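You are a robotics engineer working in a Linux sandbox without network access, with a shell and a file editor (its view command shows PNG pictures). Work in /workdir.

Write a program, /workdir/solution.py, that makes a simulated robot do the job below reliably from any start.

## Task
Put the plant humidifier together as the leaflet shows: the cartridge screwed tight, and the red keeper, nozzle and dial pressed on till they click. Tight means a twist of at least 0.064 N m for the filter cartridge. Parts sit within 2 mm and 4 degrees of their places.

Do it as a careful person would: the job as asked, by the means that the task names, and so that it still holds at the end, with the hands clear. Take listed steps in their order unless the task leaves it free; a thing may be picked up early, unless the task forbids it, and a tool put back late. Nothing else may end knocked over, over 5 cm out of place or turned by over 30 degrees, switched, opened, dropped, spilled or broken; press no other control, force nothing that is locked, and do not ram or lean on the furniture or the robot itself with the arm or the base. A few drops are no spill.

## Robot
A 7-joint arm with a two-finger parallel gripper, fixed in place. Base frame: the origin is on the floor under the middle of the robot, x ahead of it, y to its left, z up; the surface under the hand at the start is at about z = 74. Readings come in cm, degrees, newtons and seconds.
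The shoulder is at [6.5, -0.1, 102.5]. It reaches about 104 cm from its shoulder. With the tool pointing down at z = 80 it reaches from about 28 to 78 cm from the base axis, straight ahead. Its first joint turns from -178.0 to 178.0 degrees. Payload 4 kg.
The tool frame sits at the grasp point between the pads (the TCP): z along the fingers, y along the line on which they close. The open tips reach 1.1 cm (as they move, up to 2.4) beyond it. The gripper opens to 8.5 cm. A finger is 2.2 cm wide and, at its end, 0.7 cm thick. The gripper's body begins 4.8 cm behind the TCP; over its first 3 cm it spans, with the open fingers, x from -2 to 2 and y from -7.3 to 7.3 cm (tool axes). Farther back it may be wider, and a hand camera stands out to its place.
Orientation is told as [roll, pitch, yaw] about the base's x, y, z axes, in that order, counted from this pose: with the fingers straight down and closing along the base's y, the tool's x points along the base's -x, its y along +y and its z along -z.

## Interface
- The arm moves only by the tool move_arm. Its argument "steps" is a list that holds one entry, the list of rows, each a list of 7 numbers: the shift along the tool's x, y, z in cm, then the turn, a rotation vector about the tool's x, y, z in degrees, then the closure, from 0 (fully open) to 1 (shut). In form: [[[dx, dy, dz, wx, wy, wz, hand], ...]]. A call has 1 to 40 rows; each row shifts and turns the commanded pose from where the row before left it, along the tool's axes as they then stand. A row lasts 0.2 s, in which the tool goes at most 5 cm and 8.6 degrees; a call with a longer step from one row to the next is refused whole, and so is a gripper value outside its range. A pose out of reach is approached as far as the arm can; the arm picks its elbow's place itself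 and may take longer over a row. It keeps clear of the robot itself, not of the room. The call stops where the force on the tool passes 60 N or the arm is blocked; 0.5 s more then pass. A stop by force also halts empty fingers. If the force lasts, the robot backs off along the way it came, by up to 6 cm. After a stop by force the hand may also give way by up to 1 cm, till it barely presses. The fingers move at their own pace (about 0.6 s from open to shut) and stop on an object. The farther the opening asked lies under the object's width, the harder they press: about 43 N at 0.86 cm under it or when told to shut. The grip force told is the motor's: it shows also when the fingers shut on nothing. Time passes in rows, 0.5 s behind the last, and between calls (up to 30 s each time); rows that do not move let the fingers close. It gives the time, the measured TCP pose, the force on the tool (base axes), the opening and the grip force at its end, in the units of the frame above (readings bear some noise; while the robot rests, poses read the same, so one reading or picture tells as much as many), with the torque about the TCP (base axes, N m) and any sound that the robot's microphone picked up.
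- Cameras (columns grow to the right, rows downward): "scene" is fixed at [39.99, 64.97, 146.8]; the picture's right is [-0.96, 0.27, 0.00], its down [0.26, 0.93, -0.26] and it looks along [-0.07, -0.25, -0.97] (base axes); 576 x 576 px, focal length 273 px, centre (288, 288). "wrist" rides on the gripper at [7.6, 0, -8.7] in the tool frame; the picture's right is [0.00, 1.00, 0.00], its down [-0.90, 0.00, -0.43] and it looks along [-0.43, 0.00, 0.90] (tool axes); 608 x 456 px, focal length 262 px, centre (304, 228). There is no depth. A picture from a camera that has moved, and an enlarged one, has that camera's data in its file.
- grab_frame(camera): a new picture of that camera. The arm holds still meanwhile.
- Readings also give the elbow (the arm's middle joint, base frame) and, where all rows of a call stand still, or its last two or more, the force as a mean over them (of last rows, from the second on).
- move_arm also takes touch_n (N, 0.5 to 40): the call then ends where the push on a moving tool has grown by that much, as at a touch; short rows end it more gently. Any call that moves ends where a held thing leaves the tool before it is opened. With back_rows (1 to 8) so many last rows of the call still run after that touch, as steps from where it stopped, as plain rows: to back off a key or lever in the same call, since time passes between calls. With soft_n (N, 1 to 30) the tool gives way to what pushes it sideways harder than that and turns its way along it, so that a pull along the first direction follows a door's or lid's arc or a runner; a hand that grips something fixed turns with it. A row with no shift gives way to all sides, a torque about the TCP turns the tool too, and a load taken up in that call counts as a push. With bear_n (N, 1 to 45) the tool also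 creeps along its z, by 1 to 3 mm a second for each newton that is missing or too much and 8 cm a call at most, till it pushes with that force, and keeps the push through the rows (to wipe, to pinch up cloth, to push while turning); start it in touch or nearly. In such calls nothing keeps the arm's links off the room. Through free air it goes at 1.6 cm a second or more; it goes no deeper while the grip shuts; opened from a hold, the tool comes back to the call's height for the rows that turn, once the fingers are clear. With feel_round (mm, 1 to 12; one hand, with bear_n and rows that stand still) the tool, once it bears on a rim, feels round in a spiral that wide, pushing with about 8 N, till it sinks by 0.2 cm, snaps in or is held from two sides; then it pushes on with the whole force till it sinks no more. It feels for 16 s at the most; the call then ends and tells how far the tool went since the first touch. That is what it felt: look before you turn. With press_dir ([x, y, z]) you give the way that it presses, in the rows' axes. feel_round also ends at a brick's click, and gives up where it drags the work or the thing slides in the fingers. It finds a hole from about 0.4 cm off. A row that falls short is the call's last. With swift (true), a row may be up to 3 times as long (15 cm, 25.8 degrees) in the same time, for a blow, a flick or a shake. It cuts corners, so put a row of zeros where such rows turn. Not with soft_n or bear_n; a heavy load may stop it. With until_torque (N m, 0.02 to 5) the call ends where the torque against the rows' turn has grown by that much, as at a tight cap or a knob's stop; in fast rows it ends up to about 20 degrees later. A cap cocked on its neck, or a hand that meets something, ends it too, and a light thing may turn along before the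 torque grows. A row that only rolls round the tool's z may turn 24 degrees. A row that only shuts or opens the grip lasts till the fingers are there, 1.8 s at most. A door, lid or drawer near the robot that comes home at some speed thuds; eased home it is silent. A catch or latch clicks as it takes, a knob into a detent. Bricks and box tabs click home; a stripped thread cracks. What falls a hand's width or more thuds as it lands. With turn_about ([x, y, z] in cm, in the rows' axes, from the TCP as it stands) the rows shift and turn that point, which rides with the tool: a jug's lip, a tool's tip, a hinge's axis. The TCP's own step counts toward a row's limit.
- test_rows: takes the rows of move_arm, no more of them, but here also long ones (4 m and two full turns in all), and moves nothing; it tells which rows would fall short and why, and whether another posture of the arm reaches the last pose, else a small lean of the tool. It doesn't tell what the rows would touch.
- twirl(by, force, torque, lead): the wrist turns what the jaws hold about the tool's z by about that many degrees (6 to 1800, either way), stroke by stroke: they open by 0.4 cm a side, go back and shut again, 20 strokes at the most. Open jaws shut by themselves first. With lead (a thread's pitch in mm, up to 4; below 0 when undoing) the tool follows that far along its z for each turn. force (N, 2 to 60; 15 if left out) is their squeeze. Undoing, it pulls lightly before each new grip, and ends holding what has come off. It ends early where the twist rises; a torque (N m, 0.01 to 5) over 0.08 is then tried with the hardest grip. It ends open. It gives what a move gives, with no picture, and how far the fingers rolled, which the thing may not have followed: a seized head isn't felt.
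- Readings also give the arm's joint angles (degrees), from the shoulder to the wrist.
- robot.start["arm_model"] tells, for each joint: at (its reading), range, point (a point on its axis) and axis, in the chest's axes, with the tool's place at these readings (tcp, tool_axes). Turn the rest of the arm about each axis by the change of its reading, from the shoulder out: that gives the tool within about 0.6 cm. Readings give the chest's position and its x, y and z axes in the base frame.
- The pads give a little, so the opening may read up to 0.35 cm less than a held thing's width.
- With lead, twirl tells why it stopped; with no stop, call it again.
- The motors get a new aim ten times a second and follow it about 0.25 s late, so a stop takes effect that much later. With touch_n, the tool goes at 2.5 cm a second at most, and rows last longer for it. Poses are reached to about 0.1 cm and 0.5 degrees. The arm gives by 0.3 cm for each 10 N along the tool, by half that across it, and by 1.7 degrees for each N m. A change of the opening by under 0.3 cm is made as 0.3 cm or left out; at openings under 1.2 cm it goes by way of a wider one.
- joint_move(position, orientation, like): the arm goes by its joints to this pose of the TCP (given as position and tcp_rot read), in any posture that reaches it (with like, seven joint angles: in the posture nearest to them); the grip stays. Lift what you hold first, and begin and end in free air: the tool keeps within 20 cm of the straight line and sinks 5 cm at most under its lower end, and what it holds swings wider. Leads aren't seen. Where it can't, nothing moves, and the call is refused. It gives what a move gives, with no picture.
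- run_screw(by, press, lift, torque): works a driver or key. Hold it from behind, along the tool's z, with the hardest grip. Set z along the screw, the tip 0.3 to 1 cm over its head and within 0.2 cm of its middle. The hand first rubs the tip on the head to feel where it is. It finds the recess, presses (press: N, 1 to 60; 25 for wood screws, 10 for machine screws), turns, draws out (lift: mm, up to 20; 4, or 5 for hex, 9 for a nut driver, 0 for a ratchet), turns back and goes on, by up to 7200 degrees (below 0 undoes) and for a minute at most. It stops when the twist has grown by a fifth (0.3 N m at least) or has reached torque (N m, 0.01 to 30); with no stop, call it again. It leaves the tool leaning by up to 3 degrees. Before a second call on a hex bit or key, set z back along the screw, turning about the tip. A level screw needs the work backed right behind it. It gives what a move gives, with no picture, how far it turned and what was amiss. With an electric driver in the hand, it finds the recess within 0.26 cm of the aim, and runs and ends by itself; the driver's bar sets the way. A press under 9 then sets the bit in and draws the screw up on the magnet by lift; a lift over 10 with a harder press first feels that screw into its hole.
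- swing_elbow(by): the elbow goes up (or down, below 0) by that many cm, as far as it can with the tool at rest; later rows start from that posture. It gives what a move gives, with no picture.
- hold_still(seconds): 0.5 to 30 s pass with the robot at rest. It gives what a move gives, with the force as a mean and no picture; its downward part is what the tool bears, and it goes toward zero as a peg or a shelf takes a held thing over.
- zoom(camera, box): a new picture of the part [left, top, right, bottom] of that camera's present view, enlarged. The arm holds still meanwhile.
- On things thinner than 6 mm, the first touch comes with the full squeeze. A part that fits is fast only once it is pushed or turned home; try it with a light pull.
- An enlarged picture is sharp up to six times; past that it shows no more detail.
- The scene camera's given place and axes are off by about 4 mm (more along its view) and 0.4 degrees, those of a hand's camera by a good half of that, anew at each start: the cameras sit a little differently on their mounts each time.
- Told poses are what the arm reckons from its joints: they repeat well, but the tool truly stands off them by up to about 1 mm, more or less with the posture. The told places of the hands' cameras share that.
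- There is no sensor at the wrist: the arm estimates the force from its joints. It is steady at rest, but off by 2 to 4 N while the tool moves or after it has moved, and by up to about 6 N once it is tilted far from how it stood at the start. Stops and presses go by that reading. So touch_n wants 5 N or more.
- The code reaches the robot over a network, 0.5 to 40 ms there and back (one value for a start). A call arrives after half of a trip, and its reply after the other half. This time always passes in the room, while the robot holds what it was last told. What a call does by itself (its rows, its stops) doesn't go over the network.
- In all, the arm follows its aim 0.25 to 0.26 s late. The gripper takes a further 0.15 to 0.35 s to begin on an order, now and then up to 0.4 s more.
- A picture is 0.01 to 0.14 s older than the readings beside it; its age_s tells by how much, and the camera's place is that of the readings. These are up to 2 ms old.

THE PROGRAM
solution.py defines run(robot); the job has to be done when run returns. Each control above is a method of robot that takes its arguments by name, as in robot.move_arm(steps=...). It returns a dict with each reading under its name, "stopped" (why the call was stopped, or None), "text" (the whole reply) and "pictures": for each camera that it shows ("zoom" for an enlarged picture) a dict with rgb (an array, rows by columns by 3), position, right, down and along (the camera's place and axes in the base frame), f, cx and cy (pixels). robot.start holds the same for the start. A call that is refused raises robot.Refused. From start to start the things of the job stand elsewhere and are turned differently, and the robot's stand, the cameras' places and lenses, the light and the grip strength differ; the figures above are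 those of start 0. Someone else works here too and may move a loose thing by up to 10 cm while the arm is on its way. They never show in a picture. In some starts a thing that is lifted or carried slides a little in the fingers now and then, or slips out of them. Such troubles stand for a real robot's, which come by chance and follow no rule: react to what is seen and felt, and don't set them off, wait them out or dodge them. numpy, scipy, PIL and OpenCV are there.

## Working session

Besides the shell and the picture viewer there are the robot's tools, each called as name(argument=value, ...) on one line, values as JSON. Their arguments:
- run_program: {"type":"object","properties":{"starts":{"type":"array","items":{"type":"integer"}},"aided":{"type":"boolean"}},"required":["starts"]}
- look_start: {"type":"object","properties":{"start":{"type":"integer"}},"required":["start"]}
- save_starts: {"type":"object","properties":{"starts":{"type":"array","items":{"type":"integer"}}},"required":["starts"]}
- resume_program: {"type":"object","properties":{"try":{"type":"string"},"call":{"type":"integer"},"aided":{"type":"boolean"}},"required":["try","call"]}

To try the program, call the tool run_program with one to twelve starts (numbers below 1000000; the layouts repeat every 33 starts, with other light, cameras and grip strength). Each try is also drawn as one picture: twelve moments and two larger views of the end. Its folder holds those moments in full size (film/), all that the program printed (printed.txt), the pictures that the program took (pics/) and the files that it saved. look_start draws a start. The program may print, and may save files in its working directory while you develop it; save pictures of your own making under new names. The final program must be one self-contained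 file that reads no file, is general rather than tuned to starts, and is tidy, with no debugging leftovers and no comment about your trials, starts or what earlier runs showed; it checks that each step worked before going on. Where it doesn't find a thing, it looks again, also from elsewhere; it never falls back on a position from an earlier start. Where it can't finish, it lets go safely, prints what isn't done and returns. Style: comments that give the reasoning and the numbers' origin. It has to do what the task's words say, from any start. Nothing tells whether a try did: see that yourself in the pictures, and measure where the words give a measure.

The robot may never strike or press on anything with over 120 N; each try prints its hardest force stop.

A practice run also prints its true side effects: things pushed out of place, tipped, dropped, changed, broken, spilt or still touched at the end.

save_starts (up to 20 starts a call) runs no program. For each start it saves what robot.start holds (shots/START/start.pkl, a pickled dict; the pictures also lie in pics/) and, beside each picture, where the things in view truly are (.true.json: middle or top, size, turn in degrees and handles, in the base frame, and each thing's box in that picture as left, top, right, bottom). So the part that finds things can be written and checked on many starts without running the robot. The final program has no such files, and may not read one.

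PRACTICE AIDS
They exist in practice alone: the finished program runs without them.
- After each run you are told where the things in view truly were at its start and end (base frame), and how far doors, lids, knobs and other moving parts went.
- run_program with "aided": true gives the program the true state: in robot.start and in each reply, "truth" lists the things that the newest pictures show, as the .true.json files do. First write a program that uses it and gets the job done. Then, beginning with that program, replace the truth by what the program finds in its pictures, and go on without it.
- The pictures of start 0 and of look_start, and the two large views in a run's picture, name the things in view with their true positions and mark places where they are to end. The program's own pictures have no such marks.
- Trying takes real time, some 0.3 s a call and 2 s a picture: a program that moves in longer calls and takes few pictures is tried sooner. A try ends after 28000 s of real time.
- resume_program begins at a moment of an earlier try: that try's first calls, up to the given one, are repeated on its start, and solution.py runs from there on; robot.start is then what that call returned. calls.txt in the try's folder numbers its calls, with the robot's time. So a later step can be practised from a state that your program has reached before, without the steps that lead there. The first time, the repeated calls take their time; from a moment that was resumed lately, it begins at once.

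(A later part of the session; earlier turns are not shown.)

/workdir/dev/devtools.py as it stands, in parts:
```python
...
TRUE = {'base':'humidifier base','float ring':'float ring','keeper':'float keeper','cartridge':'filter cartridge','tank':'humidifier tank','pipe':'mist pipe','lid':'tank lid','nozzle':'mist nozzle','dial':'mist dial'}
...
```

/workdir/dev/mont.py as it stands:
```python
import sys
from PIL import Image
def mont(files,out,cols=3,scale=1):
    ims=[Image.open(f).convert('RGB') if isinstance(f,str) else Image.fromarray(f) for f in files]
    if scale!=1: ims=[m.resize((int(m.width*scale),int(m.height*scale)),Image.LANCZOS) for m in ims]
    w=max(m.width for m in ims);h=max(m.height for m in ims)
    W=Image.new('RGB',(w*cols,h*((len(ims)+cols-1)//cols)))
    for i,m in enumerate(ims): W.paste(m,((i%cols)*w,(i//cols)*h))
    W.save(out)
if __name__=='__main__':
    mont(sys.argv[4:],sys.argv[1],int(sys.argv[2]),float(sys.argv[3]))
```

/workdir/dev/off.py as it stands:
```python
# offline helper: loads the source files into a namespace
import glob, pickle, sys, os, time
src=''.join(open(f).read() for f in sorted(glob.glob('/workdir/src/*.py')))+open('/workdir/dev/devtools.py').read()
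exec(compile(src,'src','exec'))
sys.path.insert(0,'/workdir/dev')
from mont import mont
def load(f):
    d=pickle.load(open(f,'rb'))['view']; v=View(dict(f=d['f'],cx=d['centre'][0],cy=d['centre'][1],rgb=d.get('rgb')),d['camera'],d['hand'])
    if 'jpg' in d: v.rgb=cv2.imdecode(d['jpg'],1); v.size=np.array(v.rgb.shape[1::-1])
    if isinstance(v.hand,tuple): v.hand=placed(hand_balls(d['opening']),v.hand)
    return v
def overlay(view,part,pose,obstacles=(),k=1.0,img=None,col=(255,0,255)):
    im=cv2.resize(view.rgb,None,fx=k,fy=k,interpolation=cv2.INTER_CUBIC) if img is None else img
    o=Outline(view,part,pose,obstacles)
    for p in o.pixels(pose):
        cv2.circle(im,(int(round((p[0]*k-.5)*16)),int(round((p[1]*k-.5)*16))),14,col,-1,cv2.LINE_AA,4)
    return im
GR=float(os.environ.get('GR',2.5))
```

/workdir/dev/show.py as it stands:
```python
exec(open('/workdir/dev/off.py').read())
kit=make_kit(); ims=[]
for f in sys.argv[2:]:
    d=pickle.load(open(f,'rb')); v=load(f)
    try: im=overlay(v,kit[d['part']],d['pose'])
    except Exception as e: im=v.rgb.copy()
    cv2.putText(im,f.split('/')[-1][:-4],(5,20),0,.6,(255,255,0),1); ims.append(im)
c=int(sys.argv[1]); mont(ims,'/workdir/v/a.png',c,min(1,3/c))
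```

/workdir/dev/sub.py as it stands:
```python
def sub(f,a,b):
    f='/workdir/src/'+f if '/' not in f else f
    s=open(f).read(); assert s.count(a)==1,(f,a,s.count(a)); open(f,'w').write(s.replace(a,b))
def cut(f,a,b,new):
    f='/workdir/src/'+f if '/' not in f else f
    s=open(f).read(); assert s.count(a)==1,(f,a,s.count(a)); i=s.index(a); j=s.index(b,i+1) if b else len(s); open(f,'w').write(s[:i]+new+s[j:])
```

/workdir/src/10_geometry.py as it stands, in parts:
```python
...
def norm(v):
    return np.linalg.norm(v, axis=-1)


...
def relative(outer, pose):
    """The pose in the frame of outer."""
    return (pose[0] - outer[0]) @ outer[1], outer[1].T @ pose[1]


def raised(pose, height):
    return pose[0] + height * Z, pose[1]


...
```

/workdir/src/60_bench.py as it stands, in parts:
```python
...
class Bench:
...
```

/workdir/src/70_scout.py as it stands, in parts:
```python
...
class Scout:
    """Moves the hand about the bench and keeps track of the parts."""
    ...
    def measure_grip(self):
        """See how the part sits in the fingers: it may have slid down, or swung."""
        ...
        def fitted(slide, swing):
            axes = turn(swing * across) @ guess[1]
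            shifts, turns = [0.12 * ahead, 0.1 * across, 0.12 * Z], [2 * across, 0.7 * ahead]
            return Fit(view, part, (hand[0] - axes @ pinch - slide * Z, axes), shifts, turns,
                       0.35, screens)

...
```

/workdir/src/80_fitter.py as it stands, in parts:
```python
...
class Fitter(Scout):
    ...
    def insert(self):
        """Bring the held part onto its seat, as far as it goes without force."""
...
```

```bash
cd /workdir; awk '/DROP nozzle/{f=1} f{print; if(++n>16) exit}' runs/026_start13/log.txt | sed 's/  */ /g' | cut -c1-160; python3 dev/show.py 3 runs/026_start13/k18{3,4,5,7,8}_*.pkl runs/026_start0/k{158,161,170,172}_*.pkl
```

```text
 616 DROP nozzle foot at [64.29 15.06 83.89]
 617 < 1029.00 [64.25, 15.05, 86.66] [0.1, 4.9, -165.7] F [-0.46, -0.51, -0.89] M [0.17, -0.21, -0.04] w 4.45 0.10 ['heard: thud']
 620 TROUBLE the nozzle slipped out of the fingers 
 623 TRUTH moved mist nozzle [64.3, 15.0, 75.3] [63.4, 17.2, 75.3] last seen at call 608
 623 station 28.12 41.75 0.23 missing ['nozzle']
 624 measure #181 base sup 0.77 fill 0.38/0.01 moved [0.09 0.03 0. ] turn 0.0 ERR [0.23 0.21 0.05] ang 0 tilt 0
 625 measure #182 dial sup 0.84 fill 0.98/0.00 moved [0.07 0. 0. ] turn 0.0 ERR [0.18 0.15 0.05] ang 0 tilt 0
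 626 measure #183 nozzle sup 0.72 fill 1.00/0.00 moved [ 0.9 -0.05 0. ] turn 0.0 ERR [ 0.17 -0.03 0.1 ] ang 0 tilt 0
 632 measure #185 nozzle sup 0.65 fill 1.00/0.00 moved [-0.08 -0.04 0. ] turn 0.0 ERR [ 0.09 -0.08 0.1 ] ang 0 tilt 0
 632 move nozzle 0.45 tilt 5.00 None
 640 measure #187 nozzle sup 0.66 fill 1.00/0.00 moved [-0.06 0.07 0. ] turn 0.0 ERR [ 0.02 -0.01 0.1 ] ang 0 tilt 0
 646 took nozzle 3.40 46.40 miss [ 0.01 -0.02 0.02]
 646 peek 4 0 0
 649 grip #188 nozzle sup 0.78 fill None moved [0.02 0.05 0.12] turn 1.1 ERR [ 0. -0. 0.16] ang 1 tilt 0
 650 measure #189 pipe sup 0.66 fill 0.39/0.00 moved [-0.26 -0.11 0. ] turn 0.0 ERR [-0.03 0.06 0.05] ang 0 tilt 0
 655 grip #190 nozzle sup 0.70 fill None moved [0.03 0.02 0.1 ] turn 0.4 ERR [-0.01 0.05 0.25] ang 0 tilt 1
 659 above [-0.02 0.03 0.39]
```

View /workdir/v/a.png

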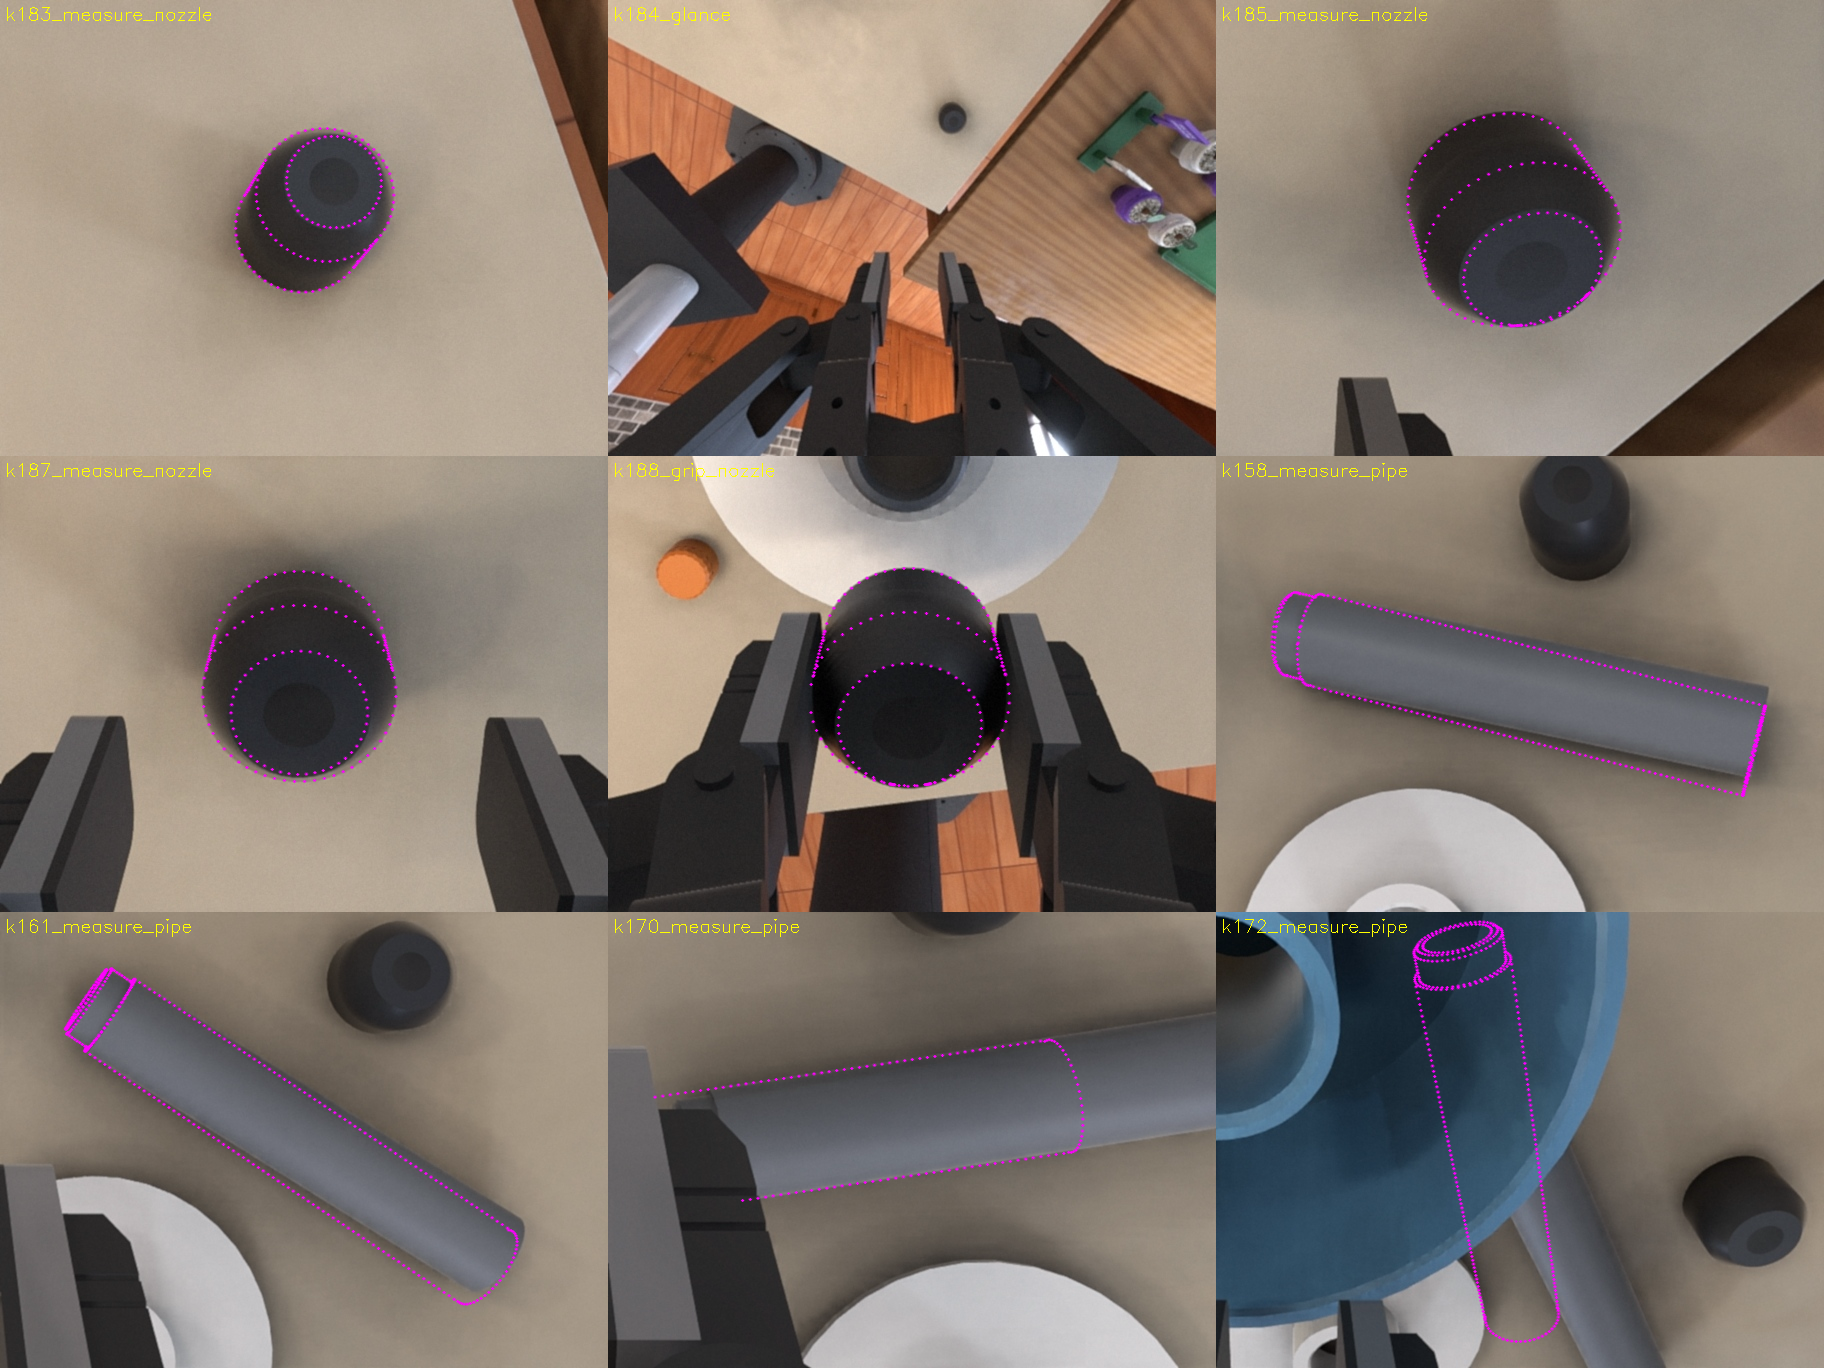

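```bash
cd /workdir; python3 - <<'E'
import glob,re
num=lambda s:[float(x) for x in re.findall(r'-?\d+\.?\d*(?:e-?\d+)?',s)]
for part in ('nozzle','keeper','dial'):
  print(part)
  for d in sorted(glob.glob('runs/02[3456]*')):
    L=open(d+'/log.txt').read().split('\n'); n=0
    for i,l in enumerate(L):
        if '  above' in l:
            g=[m for m in L[:i] if 'grip #' in m][-1]
            if part not in g: continue
            n+=1
            if n>2: continue
            e=num(g.split('ERR')[1].split('ang')[0]) if 'ERR' in g else [0,0,0]
            out=[]
            for m in L[i+1:]:
                if '  down' in m:
                    if out: break
                    out.append('touch %.2f'%num(m.split('down')[1])[2])
                elif '  press' in m: v=num(m.split('press')[1]); out.append('%.0fN %.2f%s'%(v[0],v[2],'*' if 'True' in m else ''))
                elif 'DONE' in m or 'NOT FAST' in m or 'caught' in m: out.append(m.split()[1]); break
            print(' ',d[5:],'zerr %.2f xy %.2f'%(e[2],(e[0]**2+e[1]**2)**.5),' | '.join(out))
E
```

```text
nozzle
  023_start1 zerr -0.03 xy 0.04 touch 0.87 | 10N 0.74 | 12N 0.70 | 16N 0.67 | 20N 0.55 | 25N 0.48 | 30N -0.05* | DONE
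  023_start4 zerr 0.03 xy 0.04 touch 0.83 | 10N 0.71 | 12N 0.64 | 17N 0.51 | 21N 0.41 | 26N -0.10* | DONE
  023_start5 zerr 0.10 xy 0.04 touch 0.88 | 10N 0.75 | 13N 0.72 | 17N 0.56 | 22N 0.06* | DONE
  023_start6 zerr 0.11 xy 0.04 touch 0.82 | 10N 0.72 | 12N 0.68 | 17N 0.48 | 21N 0.03* | DONE
  024_start10 zerr 0.06 xy 0.04 touch 0.85 | 10N 0.73 | 13N 0.71 | 18N 0.65 | 22N 0.50 | 27N 0.46 | NOT
  024_start11 zerr 0.01 xy 0.07 touch 0.79 | 10N 0.68 | 12N 0.65 | 17N 0.62 | 21N 0.48 | 26N 0.37 | NOT
  024_start4 zerr 0.08 xy 0.04 touch 0.99 | 10N 0.94 | 14N 0.88
  024_start4 zerr -0.26 xy 0.08 touch 0.53 | 10N 0.41 | 14N 0.36 | 19N 0.19 | 24N -0.33* | DONE
  024_start7 zerr 0.10 xy 0.08 touch 0.81 | 10N 0.73 | 12N 0.67 | 16N 0.56 | 21N 0.08* | DONE
  024_start9 zerr 0.11 xy 0.02 touch 0.84 | 10N 0.72 | 13N 0.68 | 17N 0.54 | 22N 0.46 | 26N -0.02* | DONE
  025_start12 zerr 0.05 xy 0.06 touch 0.82 | 10N 0.43 | 10N 0.37 | 14N 0.33 | 19N 0.18 | 24N 0.12 | 28N -0.36* | DONE
  025_start14 zerr 0.10 xy 0.07 touch 0.83 | 10N 0.76 | 14N 0.70 | 17N 0.55 | 22N 0.52 | 26N 0.01* | DONE
  025_start15 zerr 0.01 xy 0.12 touch 0.86 | 10N 0.74 | 12N 0.72 | 16N 0.60 | 21N 0.50 | 26N -0.04* | DONE
  025_start16 zerr 0.13 xy 0.08 touch 0.89 | 10N 0.80 | 14N 0.78
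  025_start17 zerr 0.07 xy 0.07 touch 0.86 | 10N 0.73 | 12N 0.71 | 16N 0.58 | 21N 0.47 | 25N 0.01* | DONE
  025_start18 zerr 0.13 xy 0.11 touch 0.89 | 10N 0.75 | 14N 0.71 | 17N 0.68 | 22N 0.55 | 26N 0.52 | 30N 0.39 | 35N -0.52* | DONE
  025_start19 zerr -0.01 xy 0.11 touch 0.84 | 10N 0.73 | 12N 0.69 | 16N 0.63 | 21N 0.52 | 25N -0.09* | DONE
  026_start13 zerr 0.25 xy 0.05 touch 0.96 | 10N 0.86 | 14N 0.82
  026_start13 zerr 0.32 xy 0.07 touch 1.05 | 10N 0.90 | 14N 0.85
keeper
  023_start1 zerr -0.11 xy 0.08 touch 0.62 | 10N 0.14 | 10N 0.02* | DONE
  023_start4 zerr -0.03 xy 0.04 touch 0.61 | 10N 0.08 | 10N 0.07 | 14N -0.01* | DONE
  023_start5 zerr 0.01 xy 0.02 touch 0.65 | 10N 0.10 | 10N 0.02* | DONE
  023_start6 zerr -0.02 xy 0.04 touch 0.13 | 10N 0.09 | 14N 0.01* | DONE
  024_start10 zerr 0.04 xy 0.05 touch 0.10 | 10N -0.00* | DONE
  024_start11 zerr 0.02 xy 0.11 touch 0.66 | 10N 0.13 | 10N -0.00* | DONE
  024_start12 zerr -0.00 xy 0.04 touch 0.14 | 10N 0.03* | DONE
  024_start4 zerr 0.03 xy 0.07 touch 0.67 | 10N 0.12 | 10N 0.11 | 14N 0.01* | DONE
  024_start7 zerr 0.02 xy 0.12 touch 0.04 | DONE
  024_start9 zerr 0.00 xy 0.06 touch 0.64 | 10N 0.13 | 10N 0.11 | 14N 0.02* | DONE
  025_start12 zerr 0.07 xy 0.01 touch 0.15 | 10N 0.03* | DONE
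  025_start13 zerr 0.03 xy 0.06 touch 0.63 | 10N 0.13 | 10N 0.12 | 14N 0.03* | DONE
  025_start14 zerr 0.02 xy 0.03 touch 0.06 | DONE
  025_start15 zerr -0.07 xy 0.11 touch 0.63 | 10N 0.15 | 10N 0.03* | DONE
  025_start16 zerr -0.02 xy 0.05 touch 0.05 | DONE
  025_start17 zerr -0.00 xy 0.09 touch 0.10 | 10N -0.01* | DONE
  025_start18 zerr 0.00 xy 0.08 touch 0.65 | 10N 0.13 | 10N 0.11 | 14N 0.01* | DONE
  025_start19 zerr -0.06 xy 0.09 touch 0.60 | 10N 0.11 | 10N 0.09 | 14N -0.03* | DONE
  026_start0 zerr 0.07 xy 0.11 touch 0.66 | 10N 0.15 | 10N 0.13 | 14N 0.05* | DONE
  026_start13 zerr 0.03 xy 0.09 touch 0.67 | 10N 0.13 | 10N 0.12 | 14N 0.03* | DONE
dial
  023_start1 zerr -0.03 xy 0.13 touch 0.84 | 10N 0.18 | 10N 0.16 | 14N 0.16 | 19N 0.15 | 24N 0.15 | 28N 0.03* | DONE
  023_start5 zerr -0.18 xy 0.04 touch 0.66 | 10N 0.16 | 10N -0.01 | 14N -0.12* | DONE
  023_start6 zerr 0.06 xy 0.05 touch 0.99 | 10N 0.34 | 10N 0.18 | 14N 0.12 | 19N 0.05* | DONE
  024_start10 zerr 0.05 xy 0.09 touch 0.13 | 10N 0.08 | 14N -0.03* | DONE
  024_start11 zerr 0.07 xy 0.05 touch 0.86 | 10N 0.26 | 10N 0.15 | 14N 0.14 | 19N 0.13 | 24N 0.02* | DONE
  024_start4 zerr 0.03 xy 0.05 touch 0.18 | 10N 0.15 | 14N 0.15 | 19N 0.14 | 24N -0.09* | DONE
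  024_start7 zerr 0.02 xy 0.11 touch 0.14 | 10N 0.12 | 14N 0.11 | 19N 0.10 | 24N 0.05* | DONE
  024_start9 zerr 0.06 xy 0.04 touch 0.21 | 10N 0.20 | 14N 0.19 | 19N 0.18 | 24N 0.07* | DONE
  025_start12 zerr 0.11 xy 0.06 touch 0.22 | 10N 0.20 | 14N 0.19 | 19N 0.18 | 24N 0.10* | DONE
  025_start14 zerr 0.12 xy 0.11 touch 0.24 | 10N 0.24 | 14N 0.23 | 19N 0.22 | 24N 0.19 | 28N 0.06* | DONE
  025_start15 zerr -0.02 xy 0.14 touch 0.17 | 10N 0.15 | 14N 0.02* | DONE
  025_start16 zerr 0.01 xy 0.10 touch 0.17 | 10N 0.14 | 14N 0.14 | 19N 0.13 | 24N 0.05* | DONE
  025_start17 zerr 0.07 xy 0.10 touch 0.25 | 10N 0.23 | 14N 0.22 | 19N 0.22 | 24N 0.20 | 28N 0.08* | DONE
  025_start18 zerr 0.06 xy 0.08 touch 0.20 | 10N 0.18 | 14N 0.17 | 19N 0.06* | DONE
  025_start19 zerr -0.03 xy 0.08 touch 0.82 | 10N 0.20 | 10N 0.14 | 14N 0.13 | 19N 0.12 | 24N 0.03* | DONE
```

```bash
cd /workdir; cat dev/t_grip.py
```

```text
exec(open('/workdir/dev/off.py').read())
import collections
RES=[]
def log_fit(what, view, part, guess, fit, *a, **more): RES.append(fit)
class FakeArm:
    def close_up(self,*a): return self.v
R=collections.defaultdict(list); only=[a for a in sys.argv[1:] if '/' not in a]
CASES=eval(os.environ.get('CASES','[(0,0,0),(.5,0,0),(1.,0,0),(0,6,0),(0,0,.12)]'))
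for d in [a for a in sys.argv[1:] if '/' in a]:
    for f in sorted(glob.glob(d+'/k*_grip*.pkl'))[::int(os.environ.get('STEP',1))]:
        k=pickle.load(open(f,'rb'))
        s=Scout.__new__(Scout); s.arm=FakeArm(); s.bench=Bench(); s.kit=s.bench.kit; s.base=s.bench.base
        p=s.held=s.kit[k['part']]
        if TRUE[p.name] not in k['truth'] or p.name=='base' or (only and p.name not in only): continue
        t=k['truth'][TRUE[p.name]]
        if t['tilt']>2 and t['tilt']<80: continue
        s.arm.v=load(f); s.arm.pose=hand=k['hand']; mid=lambda q:q[0]+q[1][:,2]*p.height/2
        g=k['guess']; e=np.array(t['centre'])-mid(g)
        if e[2]<-.3: g=raised(g,e[2])
        ac=hand[1][:,1]; ah=np.cross(ac,Z)
        for c in CASES:
            sl,sw,fw=c; T=turn(ac*sw)
            s.grip=relative(hand,(hand[0]+T@(g[0]-hand[0])+sl*Z+fw*ah,T@g[1])); t0=time.time()
            try: s.measure_grip()
            except Trouble: pass
            fit=RES[-1]; e=mid(fit.pose)-t['centre']
            R[p.name,c].append((fit.support,abs(e@ah),abs(e[2]),angle_between(fit.pose[1][:,2],g[1][:,2]),time.time()-t0))
for (n,c),v in sorted(R.items()):
    a=np.array(v); print('%-11s'%n,c,len(v),'sup %.2f/%.2f'%(a[:,0].min(),np.median(a[:,0])),'ahead %.2f/%.2f z %.2f/%.2f ang %.1f/%.1f t %.1f'%(*[q for i in (1,2,3) for q in (np.median(a[:,i]),a[:,i].max())],a[:,4].mean()))
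if os.environ.get('V'):
    for key,v in R.items(): print(key); print(np.array(v))
```

```bash
cd /workdir; cat > dev/t_grip2.py <<'E'
# replay the chain of grip measures of each carry, starting from the first saved guess
exec(open('/workdir/dev/off.py').read())
import collections
RES=[]
def log_fit(what, view, part, guess, fit, *a, **more): RES.append(fit)
class FakeArm:
    def close_up(self,*a): return self.v
R=collections.defaultdict(list)
SL=float(os.environ.get('SL',0))
for d in sys.argv[1:]:
    last=None; n=0
    for f in sorted(glob.glob(d+'/k*_grip*.pkl')):
        k=pickle.load(open(f,'rb'))
        if k['part'] in ('base',): continue
        given=relative(k['hand'],k['guess'])
        if last is None or last[0]!=k['part'] or norm(given[0]-last[1][0])>.02:
            s=Scout.__new__(Scout); s.arm=FakeArm(); s.bench=Bench(); s.kit=s.bench.kit; s.base=s.bench.base
            p=s.held=s.kit[k['part']]; s.grip=relative(k['hand'],raised(k['guess'],SL)); n=0
        last=k['part'],relative(k['hand'],k['pose']); n+=1
        if n>2: continue
        s.arm.v=load(f); s.arm.pose=hand=k['hand']; mid=lambda q:q[0]+q[1][:,2]*p.height/2
        try: s.measure_grip()
        except Trouble: pass
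        if TRUE[p.name] not in k['truth'] or n!=2: continue
        t=k['truth'][TRUE[p.name]]; ah=np.cross(hand[1][:,1],Z)
        fit=RES[-1]; e=mid(fit.pose)-t['centre']; e0=mid(k['pose'])-t['centre']
        R[p.name].append((fit.support,e@ah,e[2],k['support'],e0@ah,e0[2]))
for n,v in sorted(R.items()):
    a=np.array(v); g=lambda x:'%.2f+-%.2f (%.2f..%.2f)'%(x.mean(),x.std(),x.min(),x.max())
    print('%-11s'%n,len(v),'sup %.2f'%a[:,0].min(),'ahead',g(a[:,1]),'z',g(a[:,2]),'| before: %.2f'%a[:,3].min(),g(a[:,4]),g(a[:,5]))
E
cat > /tmp/ed.py <<'E'
import sys; sys.path.insert(0,'/workdir/dev')
from sub import *
sub('70_scout.py',"""            shifts, turns = [0.12 * ahead, 0.1 * across, 0.12 * Z], [2 * across, 0.7 * ahead]
""","""            shifts = [0.12 * ahead, 0.1 * across, (0.12 if slide else 0.03) * Z]
            turns = [2 * across, 0.7 * ahead]
""")
E
python3 /tmp/ed.py; export OMP_NUM_THREADS=1 OPENBLAS_NUM_THREADS=1; (python3 dev/t_grip2.py runs/02[3456]* > v/g0.txt &  SL=0.4 python3 dev/t_grip2.py runs/02[3456]* > v/g1.txt; wait); cat v/g0.txt v/g1.txt
```

```text
cartridge   20 sup 0.66 ahead 0.02+-0.04 (-0.07..0.11) z -0.01+-0.06 (-0.13..0.13) | before: 0.65 0.01+-0.04 (-0.09..0.10) 0.01+-0.06 (-0.12..0.14)
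dial        16 sup 0.47 ahead 0.13+-0.09 (-0.07..0.26) z -0.06+-0.10 (-0.42..0.04) | before: 0.54 0.05+-0.07 (-0.11..0.19) 0.02+-0.07 (-0.18..0.12)
float ring  20 sup 0.65 ahead 0.05+-0.06 (-0.05..0.16) z -0.02+-0.07 (-0.18..0.14) | before: 0.68 0.02+-0.05 (-0.07..0.10) 0.02+-0.06 (-0.08..0.15)
keeper      20 sup 0.69 ahead 0.03+-0.04 (-0.06..0.13) z -0.01+-0.05 (-0.14..0.05) | before: 0.67 0.02+-0.04 (-0.06..0.11) 0.00+-0.04 (-0.11..0.07)
lid         17 sup 0.68 ahead 0.01+-0.04 (-0.07..0.10) z 0.03+-0.05 (-0.05..0.12) | before: 0.69 0.01+-0.04 (-0.07..0.09) 0.05+-0.05 (-0.03..0.15)
nozzle      27 sup 0.55 ahead 0.04+-0.04 (-0.05..0.13) z 0.00+-0.08 (-0.24..0.09) | before: 0.62 -0.03+-0.05 (-0.12..0.06) 0.14+-0.10 (-0.03..0.31)
pipe        17 sup 0.73 ahead 0.01+-0.03 (-0.04..0.08) z 0.01+-0.06 (-0.13..0.09) | before: 0.75 0.00+-0.04 (-0.06..0.07) 0.06+-0.06 (-0.10..0.15)
tank        19 sup 0.70 ahead 0.00+-0.05 (-0.07..0.13) z 0.01+-0.05 (-0.11..0.10) | before: 0.71 0.00+-0.05 (-0.07..0.14) 0.04+-0.06 (-0.11..0.14)
cartridge   20 sup 0.58 ahead -0.02+-0.04 (-0.11..0.06) z 0.06+-0.05 (-0.05..0.18) | before: 0.65 0.01+-0.04 (-0.09..0.10) 0.01+-0.06 (-0.12..0.14)
dial        16 sup 0.47 ahead 0.00+-0.07 (-0.13..0.11) z 0.06+-0.05 (-0.02..0.13) | before: 0.54 0.05+-0.07 (-0.11..0.19) 0.02+-0.07 (-0.18..0.12)
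float ring  20 sup 0.67 ahead 0.00+-0.07 (-0.09..0.18) z 0.04+-0.08 (-0.13..0.19) | before: 0.68 0.02+-0.05 (-0.07..0.10) 0.02+-0.06 (-0.08..0.15)
keeper      20 sup 0.73 ahead 0.00+-0.08 (-0.11..0.22) z 0.02+-0.10 (-0.19..0.13) | before: 0.67 0.02+-0.04 (-0.06..0.11) 0.00+-0.04 (-0.11..0.07)
lid         17 sup 0.69 ahead 0.01+-0.04 (-0.07..0.10) z 0.05+-0.05 (-0.02..0.14) | before: 0.69 0.01+-0.04 (-0.07..0.09) 0.05+-0.05 (-0.03..0.15)
nozzle      27 sup 0.60 ahead -0.03+-0.05 (-0.11..0.07) z 0.14+-0.10 (-0.04..0.28) | before: 0.62 -0.03+-0.05 (-0.12..0.06) 0.14+-0.10 (-0.03..0.31)
pipe        17 sup 0.73 ahead 0.00+-0.03 (-0.06..0.07) z 0.05+-0.07 (-0.10..0.16) | before: 0.75 0.00+-0.04 (-0.06..0.07) 0.06+-0.06 (-0.10..0.15)
tank        19 sup 0.70 ahead 0.00+-0.05 (-0.07..0.13) z 0.05+-0.06 (-0.11..0.14) | before: 0.71 0.00+-0.05 (-0.07..0.14) 0.04+-0.06 (-0.11..0.14)
```

```bash
cd /workdir; cat > /tmp/ed.py <<'E'
import sys; sys.path.insert(0,'/workdir/dev')
from sub import *
sub('70_scout.py',"""            shifts = [0.12 * ahead, 0.1 * across, (0.12 if slide else 0.03) * Z]
            turns = [2 * across, 0.7 * ahead]
""","""            shifts, turns = [0.12 * ahead, 0.1 * across, 0.12 * Z], [2 * across, 0.7 * ahead]
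""")
E
python3 /tmp/ed.py; python3 - <<'E'
import glob,re
num=lambda s:[float(x) for x in re.findall(r'-?\d+\.?\d*(?:e-?\d+)?',s)]
for part in ('nozzle','tank','pipe','lid','float ring','cartridge'):
  print(part)
  for d in sorted(glob.glob('runs/02[3456]*')):
    L=open(d+'/log.txt').read().split('\n'); n=0; drift=0; row=[]
    for i,l in enumerate(L):
        if '  took' in l: drift=0
        if 'grip #' in l: drift+=num(l.split('moved')[1])[2]
        if '  above' in l:
            g=[m for m in L[:i] if 'grip #' in m][-1]
            if part not in g: continue
            n+=1
            if n>2: continue
            out=[]; c=max(0,drift)
            for m in L[i+1:]:
                if '  down' in m:
                    if out and part=='nozzle': break
                    out.append('T%.2f'%(num(m.split('down')[1])[2]-c))
                elif '  press' in m: v=num(m.split('press')[1]); out.append('%.0fN %.2f%s'%(v[0],v[2]-c,'*' if 'True' in m else ''))
                elif 'DONE' in m or 'NOT FAST' in m or 'caught' in m: break
            row.append('%s (%.2f) %s'%(d[10:],drift,' '.join(out)))
    if row: print(' ',' || '.join(row))
E
```

```text
nozzle
  tart1 (0.11) T0.76 10N 0.63 12N 0.59 16N 0.56 20N 0.44 25N 0.37 30N -0.16*
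  tart4 (0.06) T0.77 10N 0.65 12N 0.58 17N 0.45 21N 0.35 26N -0.16*
  tart5 (0.14) T0.74 10N 0.61 13N 0.58 17N 0.42 22N -0.08*
  tart6 (0.14) T0.68 10N 0.58 12N 0.54 17N 0.34 21N -0.11*
  tart10 (0.08) T0.77 10N 0.65 13N 0.63 18N 0.57 22N 0.42 27N 0.38
  tart11 (0.03) T0.76 10N 0.65 12N 0.62 17N 0.59 21N 0.45 26N 0.34
  tart4 (0.06) T0.93 10N 0.88 14N 0.82 || tart4 (-0.22) T0.53 10N 0.41 14N 0.36 19N 0.19 24N -0.33*
  tart7 (0.12) T0.69 10N 0.61 12N 0.55 16N 0.44 21N -0.04*
  tart9 (0.10) T0.74 10N 0.62 13N 0.58 17N 0.44 22N 0.36 26N -0.12*
  tart12 (0.10) T0.72 10N 0.33 10N 0.27 14N 0.23 19N 0.08 24N 0.02 28N -0.46*
  tart14 (0.10) T0.73 10N 0.66 14N 0.60 17N 0.45 22N 0.42 26N -0.09*
  tart15 (0.17) T0.69 10N 0.57 12N 0.55 16N 0.43 21N 0.33 26N -0.21*
  tart16 (0.13) T0.76 10N 0.67 14N 0.65
  tart17 (0.13) T0.73 10N 0.60 12N 0.58 16N 0.45 21N 0.34 25N -0.12*
  tart18 (0.13) T0.76 10N 0.62 14N 0.58 17N 0.55 22N 0.42 26N 0.39 30N 0.26 35N -0.65*
  tart19 (0.10) T0.74 10N 0.63 12N 0.59 16N 0.53 21N 0.42 25N -0.19*
  tart13 (0.22) T0.74 10N 0.64 14N 0.60 || tart13 (0.25) T0.80 10N 0.65 14N 0.60
tank
  tart1 (0.03) T0.00
  tart4 (0.01) T0.03
  tart5 (0.05) T0.02
  tart6 (0.05) T0.03
  tart10 (0.06) T-0.01
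  tart11 (0.02) T0.03
  tart4 (0.06) T-0.01
  tart7 (0.09) T-0.03
  tart9 (0.07) T0.01
  tart12 (0.06) T-0.01
  tart13 (0.07) T0.03
  tart14 (0.06) T0.02
  tart15 (0.08) T-0.02
  tart16 (0.07) T0.00
  tart17 (0.07) T0.00
  tart18 (0.10) T-0.05
  tart19 (0.02) T0.00
  tart0 (0.07) T-0.02
  tart13 (0.05) T0.03
pipe
  tart1 (0.04) T0.02
  tart4 (0.09) T0.02
  tart5 (0.09) T0.00
  tart6 (0.10) T0.01
  tart10 (0.09) T-0.01
  tart11 (0.09) T0.02
  tart4 (0.10) T-0.01
  tart7 (0.07) T0.01
  tart9 (0.11) T-0.02
  tart12 (0.09) T0.02
  tart14 (0.12) T-0.01
  tart15 (0.10) T0.00
  tart16 (0.11) T0.04
  tart17 (0.10) T-0.01
  tart18 (0.12) T-0.02
  tart19 (0.05) T0.05
  tart13 (0.12) T-0.04
lid
  tart1 (0.08) T-0.01
  tart4 (-0.10) T0.05
  tart5 (0.07) T-0.08
  tart6 (0.05) T0.01
  tart10 (0.07) T-0.04
  tart11 (0.05) T0.01
  tart4 (-0.29) T0.07
  tart7 (0.07) T-0.01
  tart9 (0.08) T-0.02
  tart12 (0.04) T0.02
  tart14 (0.07) T-0.01
  tart15 (0.08) T-0.02
  tart16 (0.04) T0.02
  tart17 (0.08) T0.00
  tart18 (0.07) T0.01
  tart19 (0.02) T0.01
  tart13 (0.10) T0.01
float ring
  tart1 (0.04) T0.74
  tart4 (0.07) T0.80
  tart5 (0.11) T0.76
  tart6 (0.04) T0.79
  tart10 (0.03) T0.71
  tart11 (0.04) T0.88
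  tart12 (0.05) T0.73
  tart4 (0.04) T1.64 10N 0.79
  tart7 (0.09) T0.73
  tart9 (0.04) T0.72
  tart12 (0.05) T0.72
  tart13 (0.01) T0.86
  tart14 (0.05) T0.81
  tart15 (0.07) T0.75
  tart16 (0.06) T0.73
  tart17 (0.05) T0.75
  tart18 (0.05) T1.69 10N 0.98
  tart19 (0.00) T0.68
  tart0 (0.00) T0.87
  tart13 (0.02) T0.82
cartridge
  tart1 (0.01) T0.74 10N 0.41
  tart4 (0.02) T0.41
  tart5 (0.02) T0.41
  tart6 (0.02) T0.41
  tart10 (0.02) T0.39
  tart11 (0.04) T0.37
  tart4 (-0.02) T0.39
  tart7 (0.05) T0.39
  tart9 (0.01) T0.38
  tart12 (0.07) T0.38
  tart13 (0.00) T0.70 10N 0.40
  tart14 (0.03) T0.39
  tart15 (0.01) T0.73 10N 0.39
  tart16 (0.02) T0.42
  tart17 (0.03) T0.40
  tart18 (0.01) T0.38
  tart19 (0.01) T0.40
  tart0 (0.01) T0.38
  tart13 (0.01) T0.42
```

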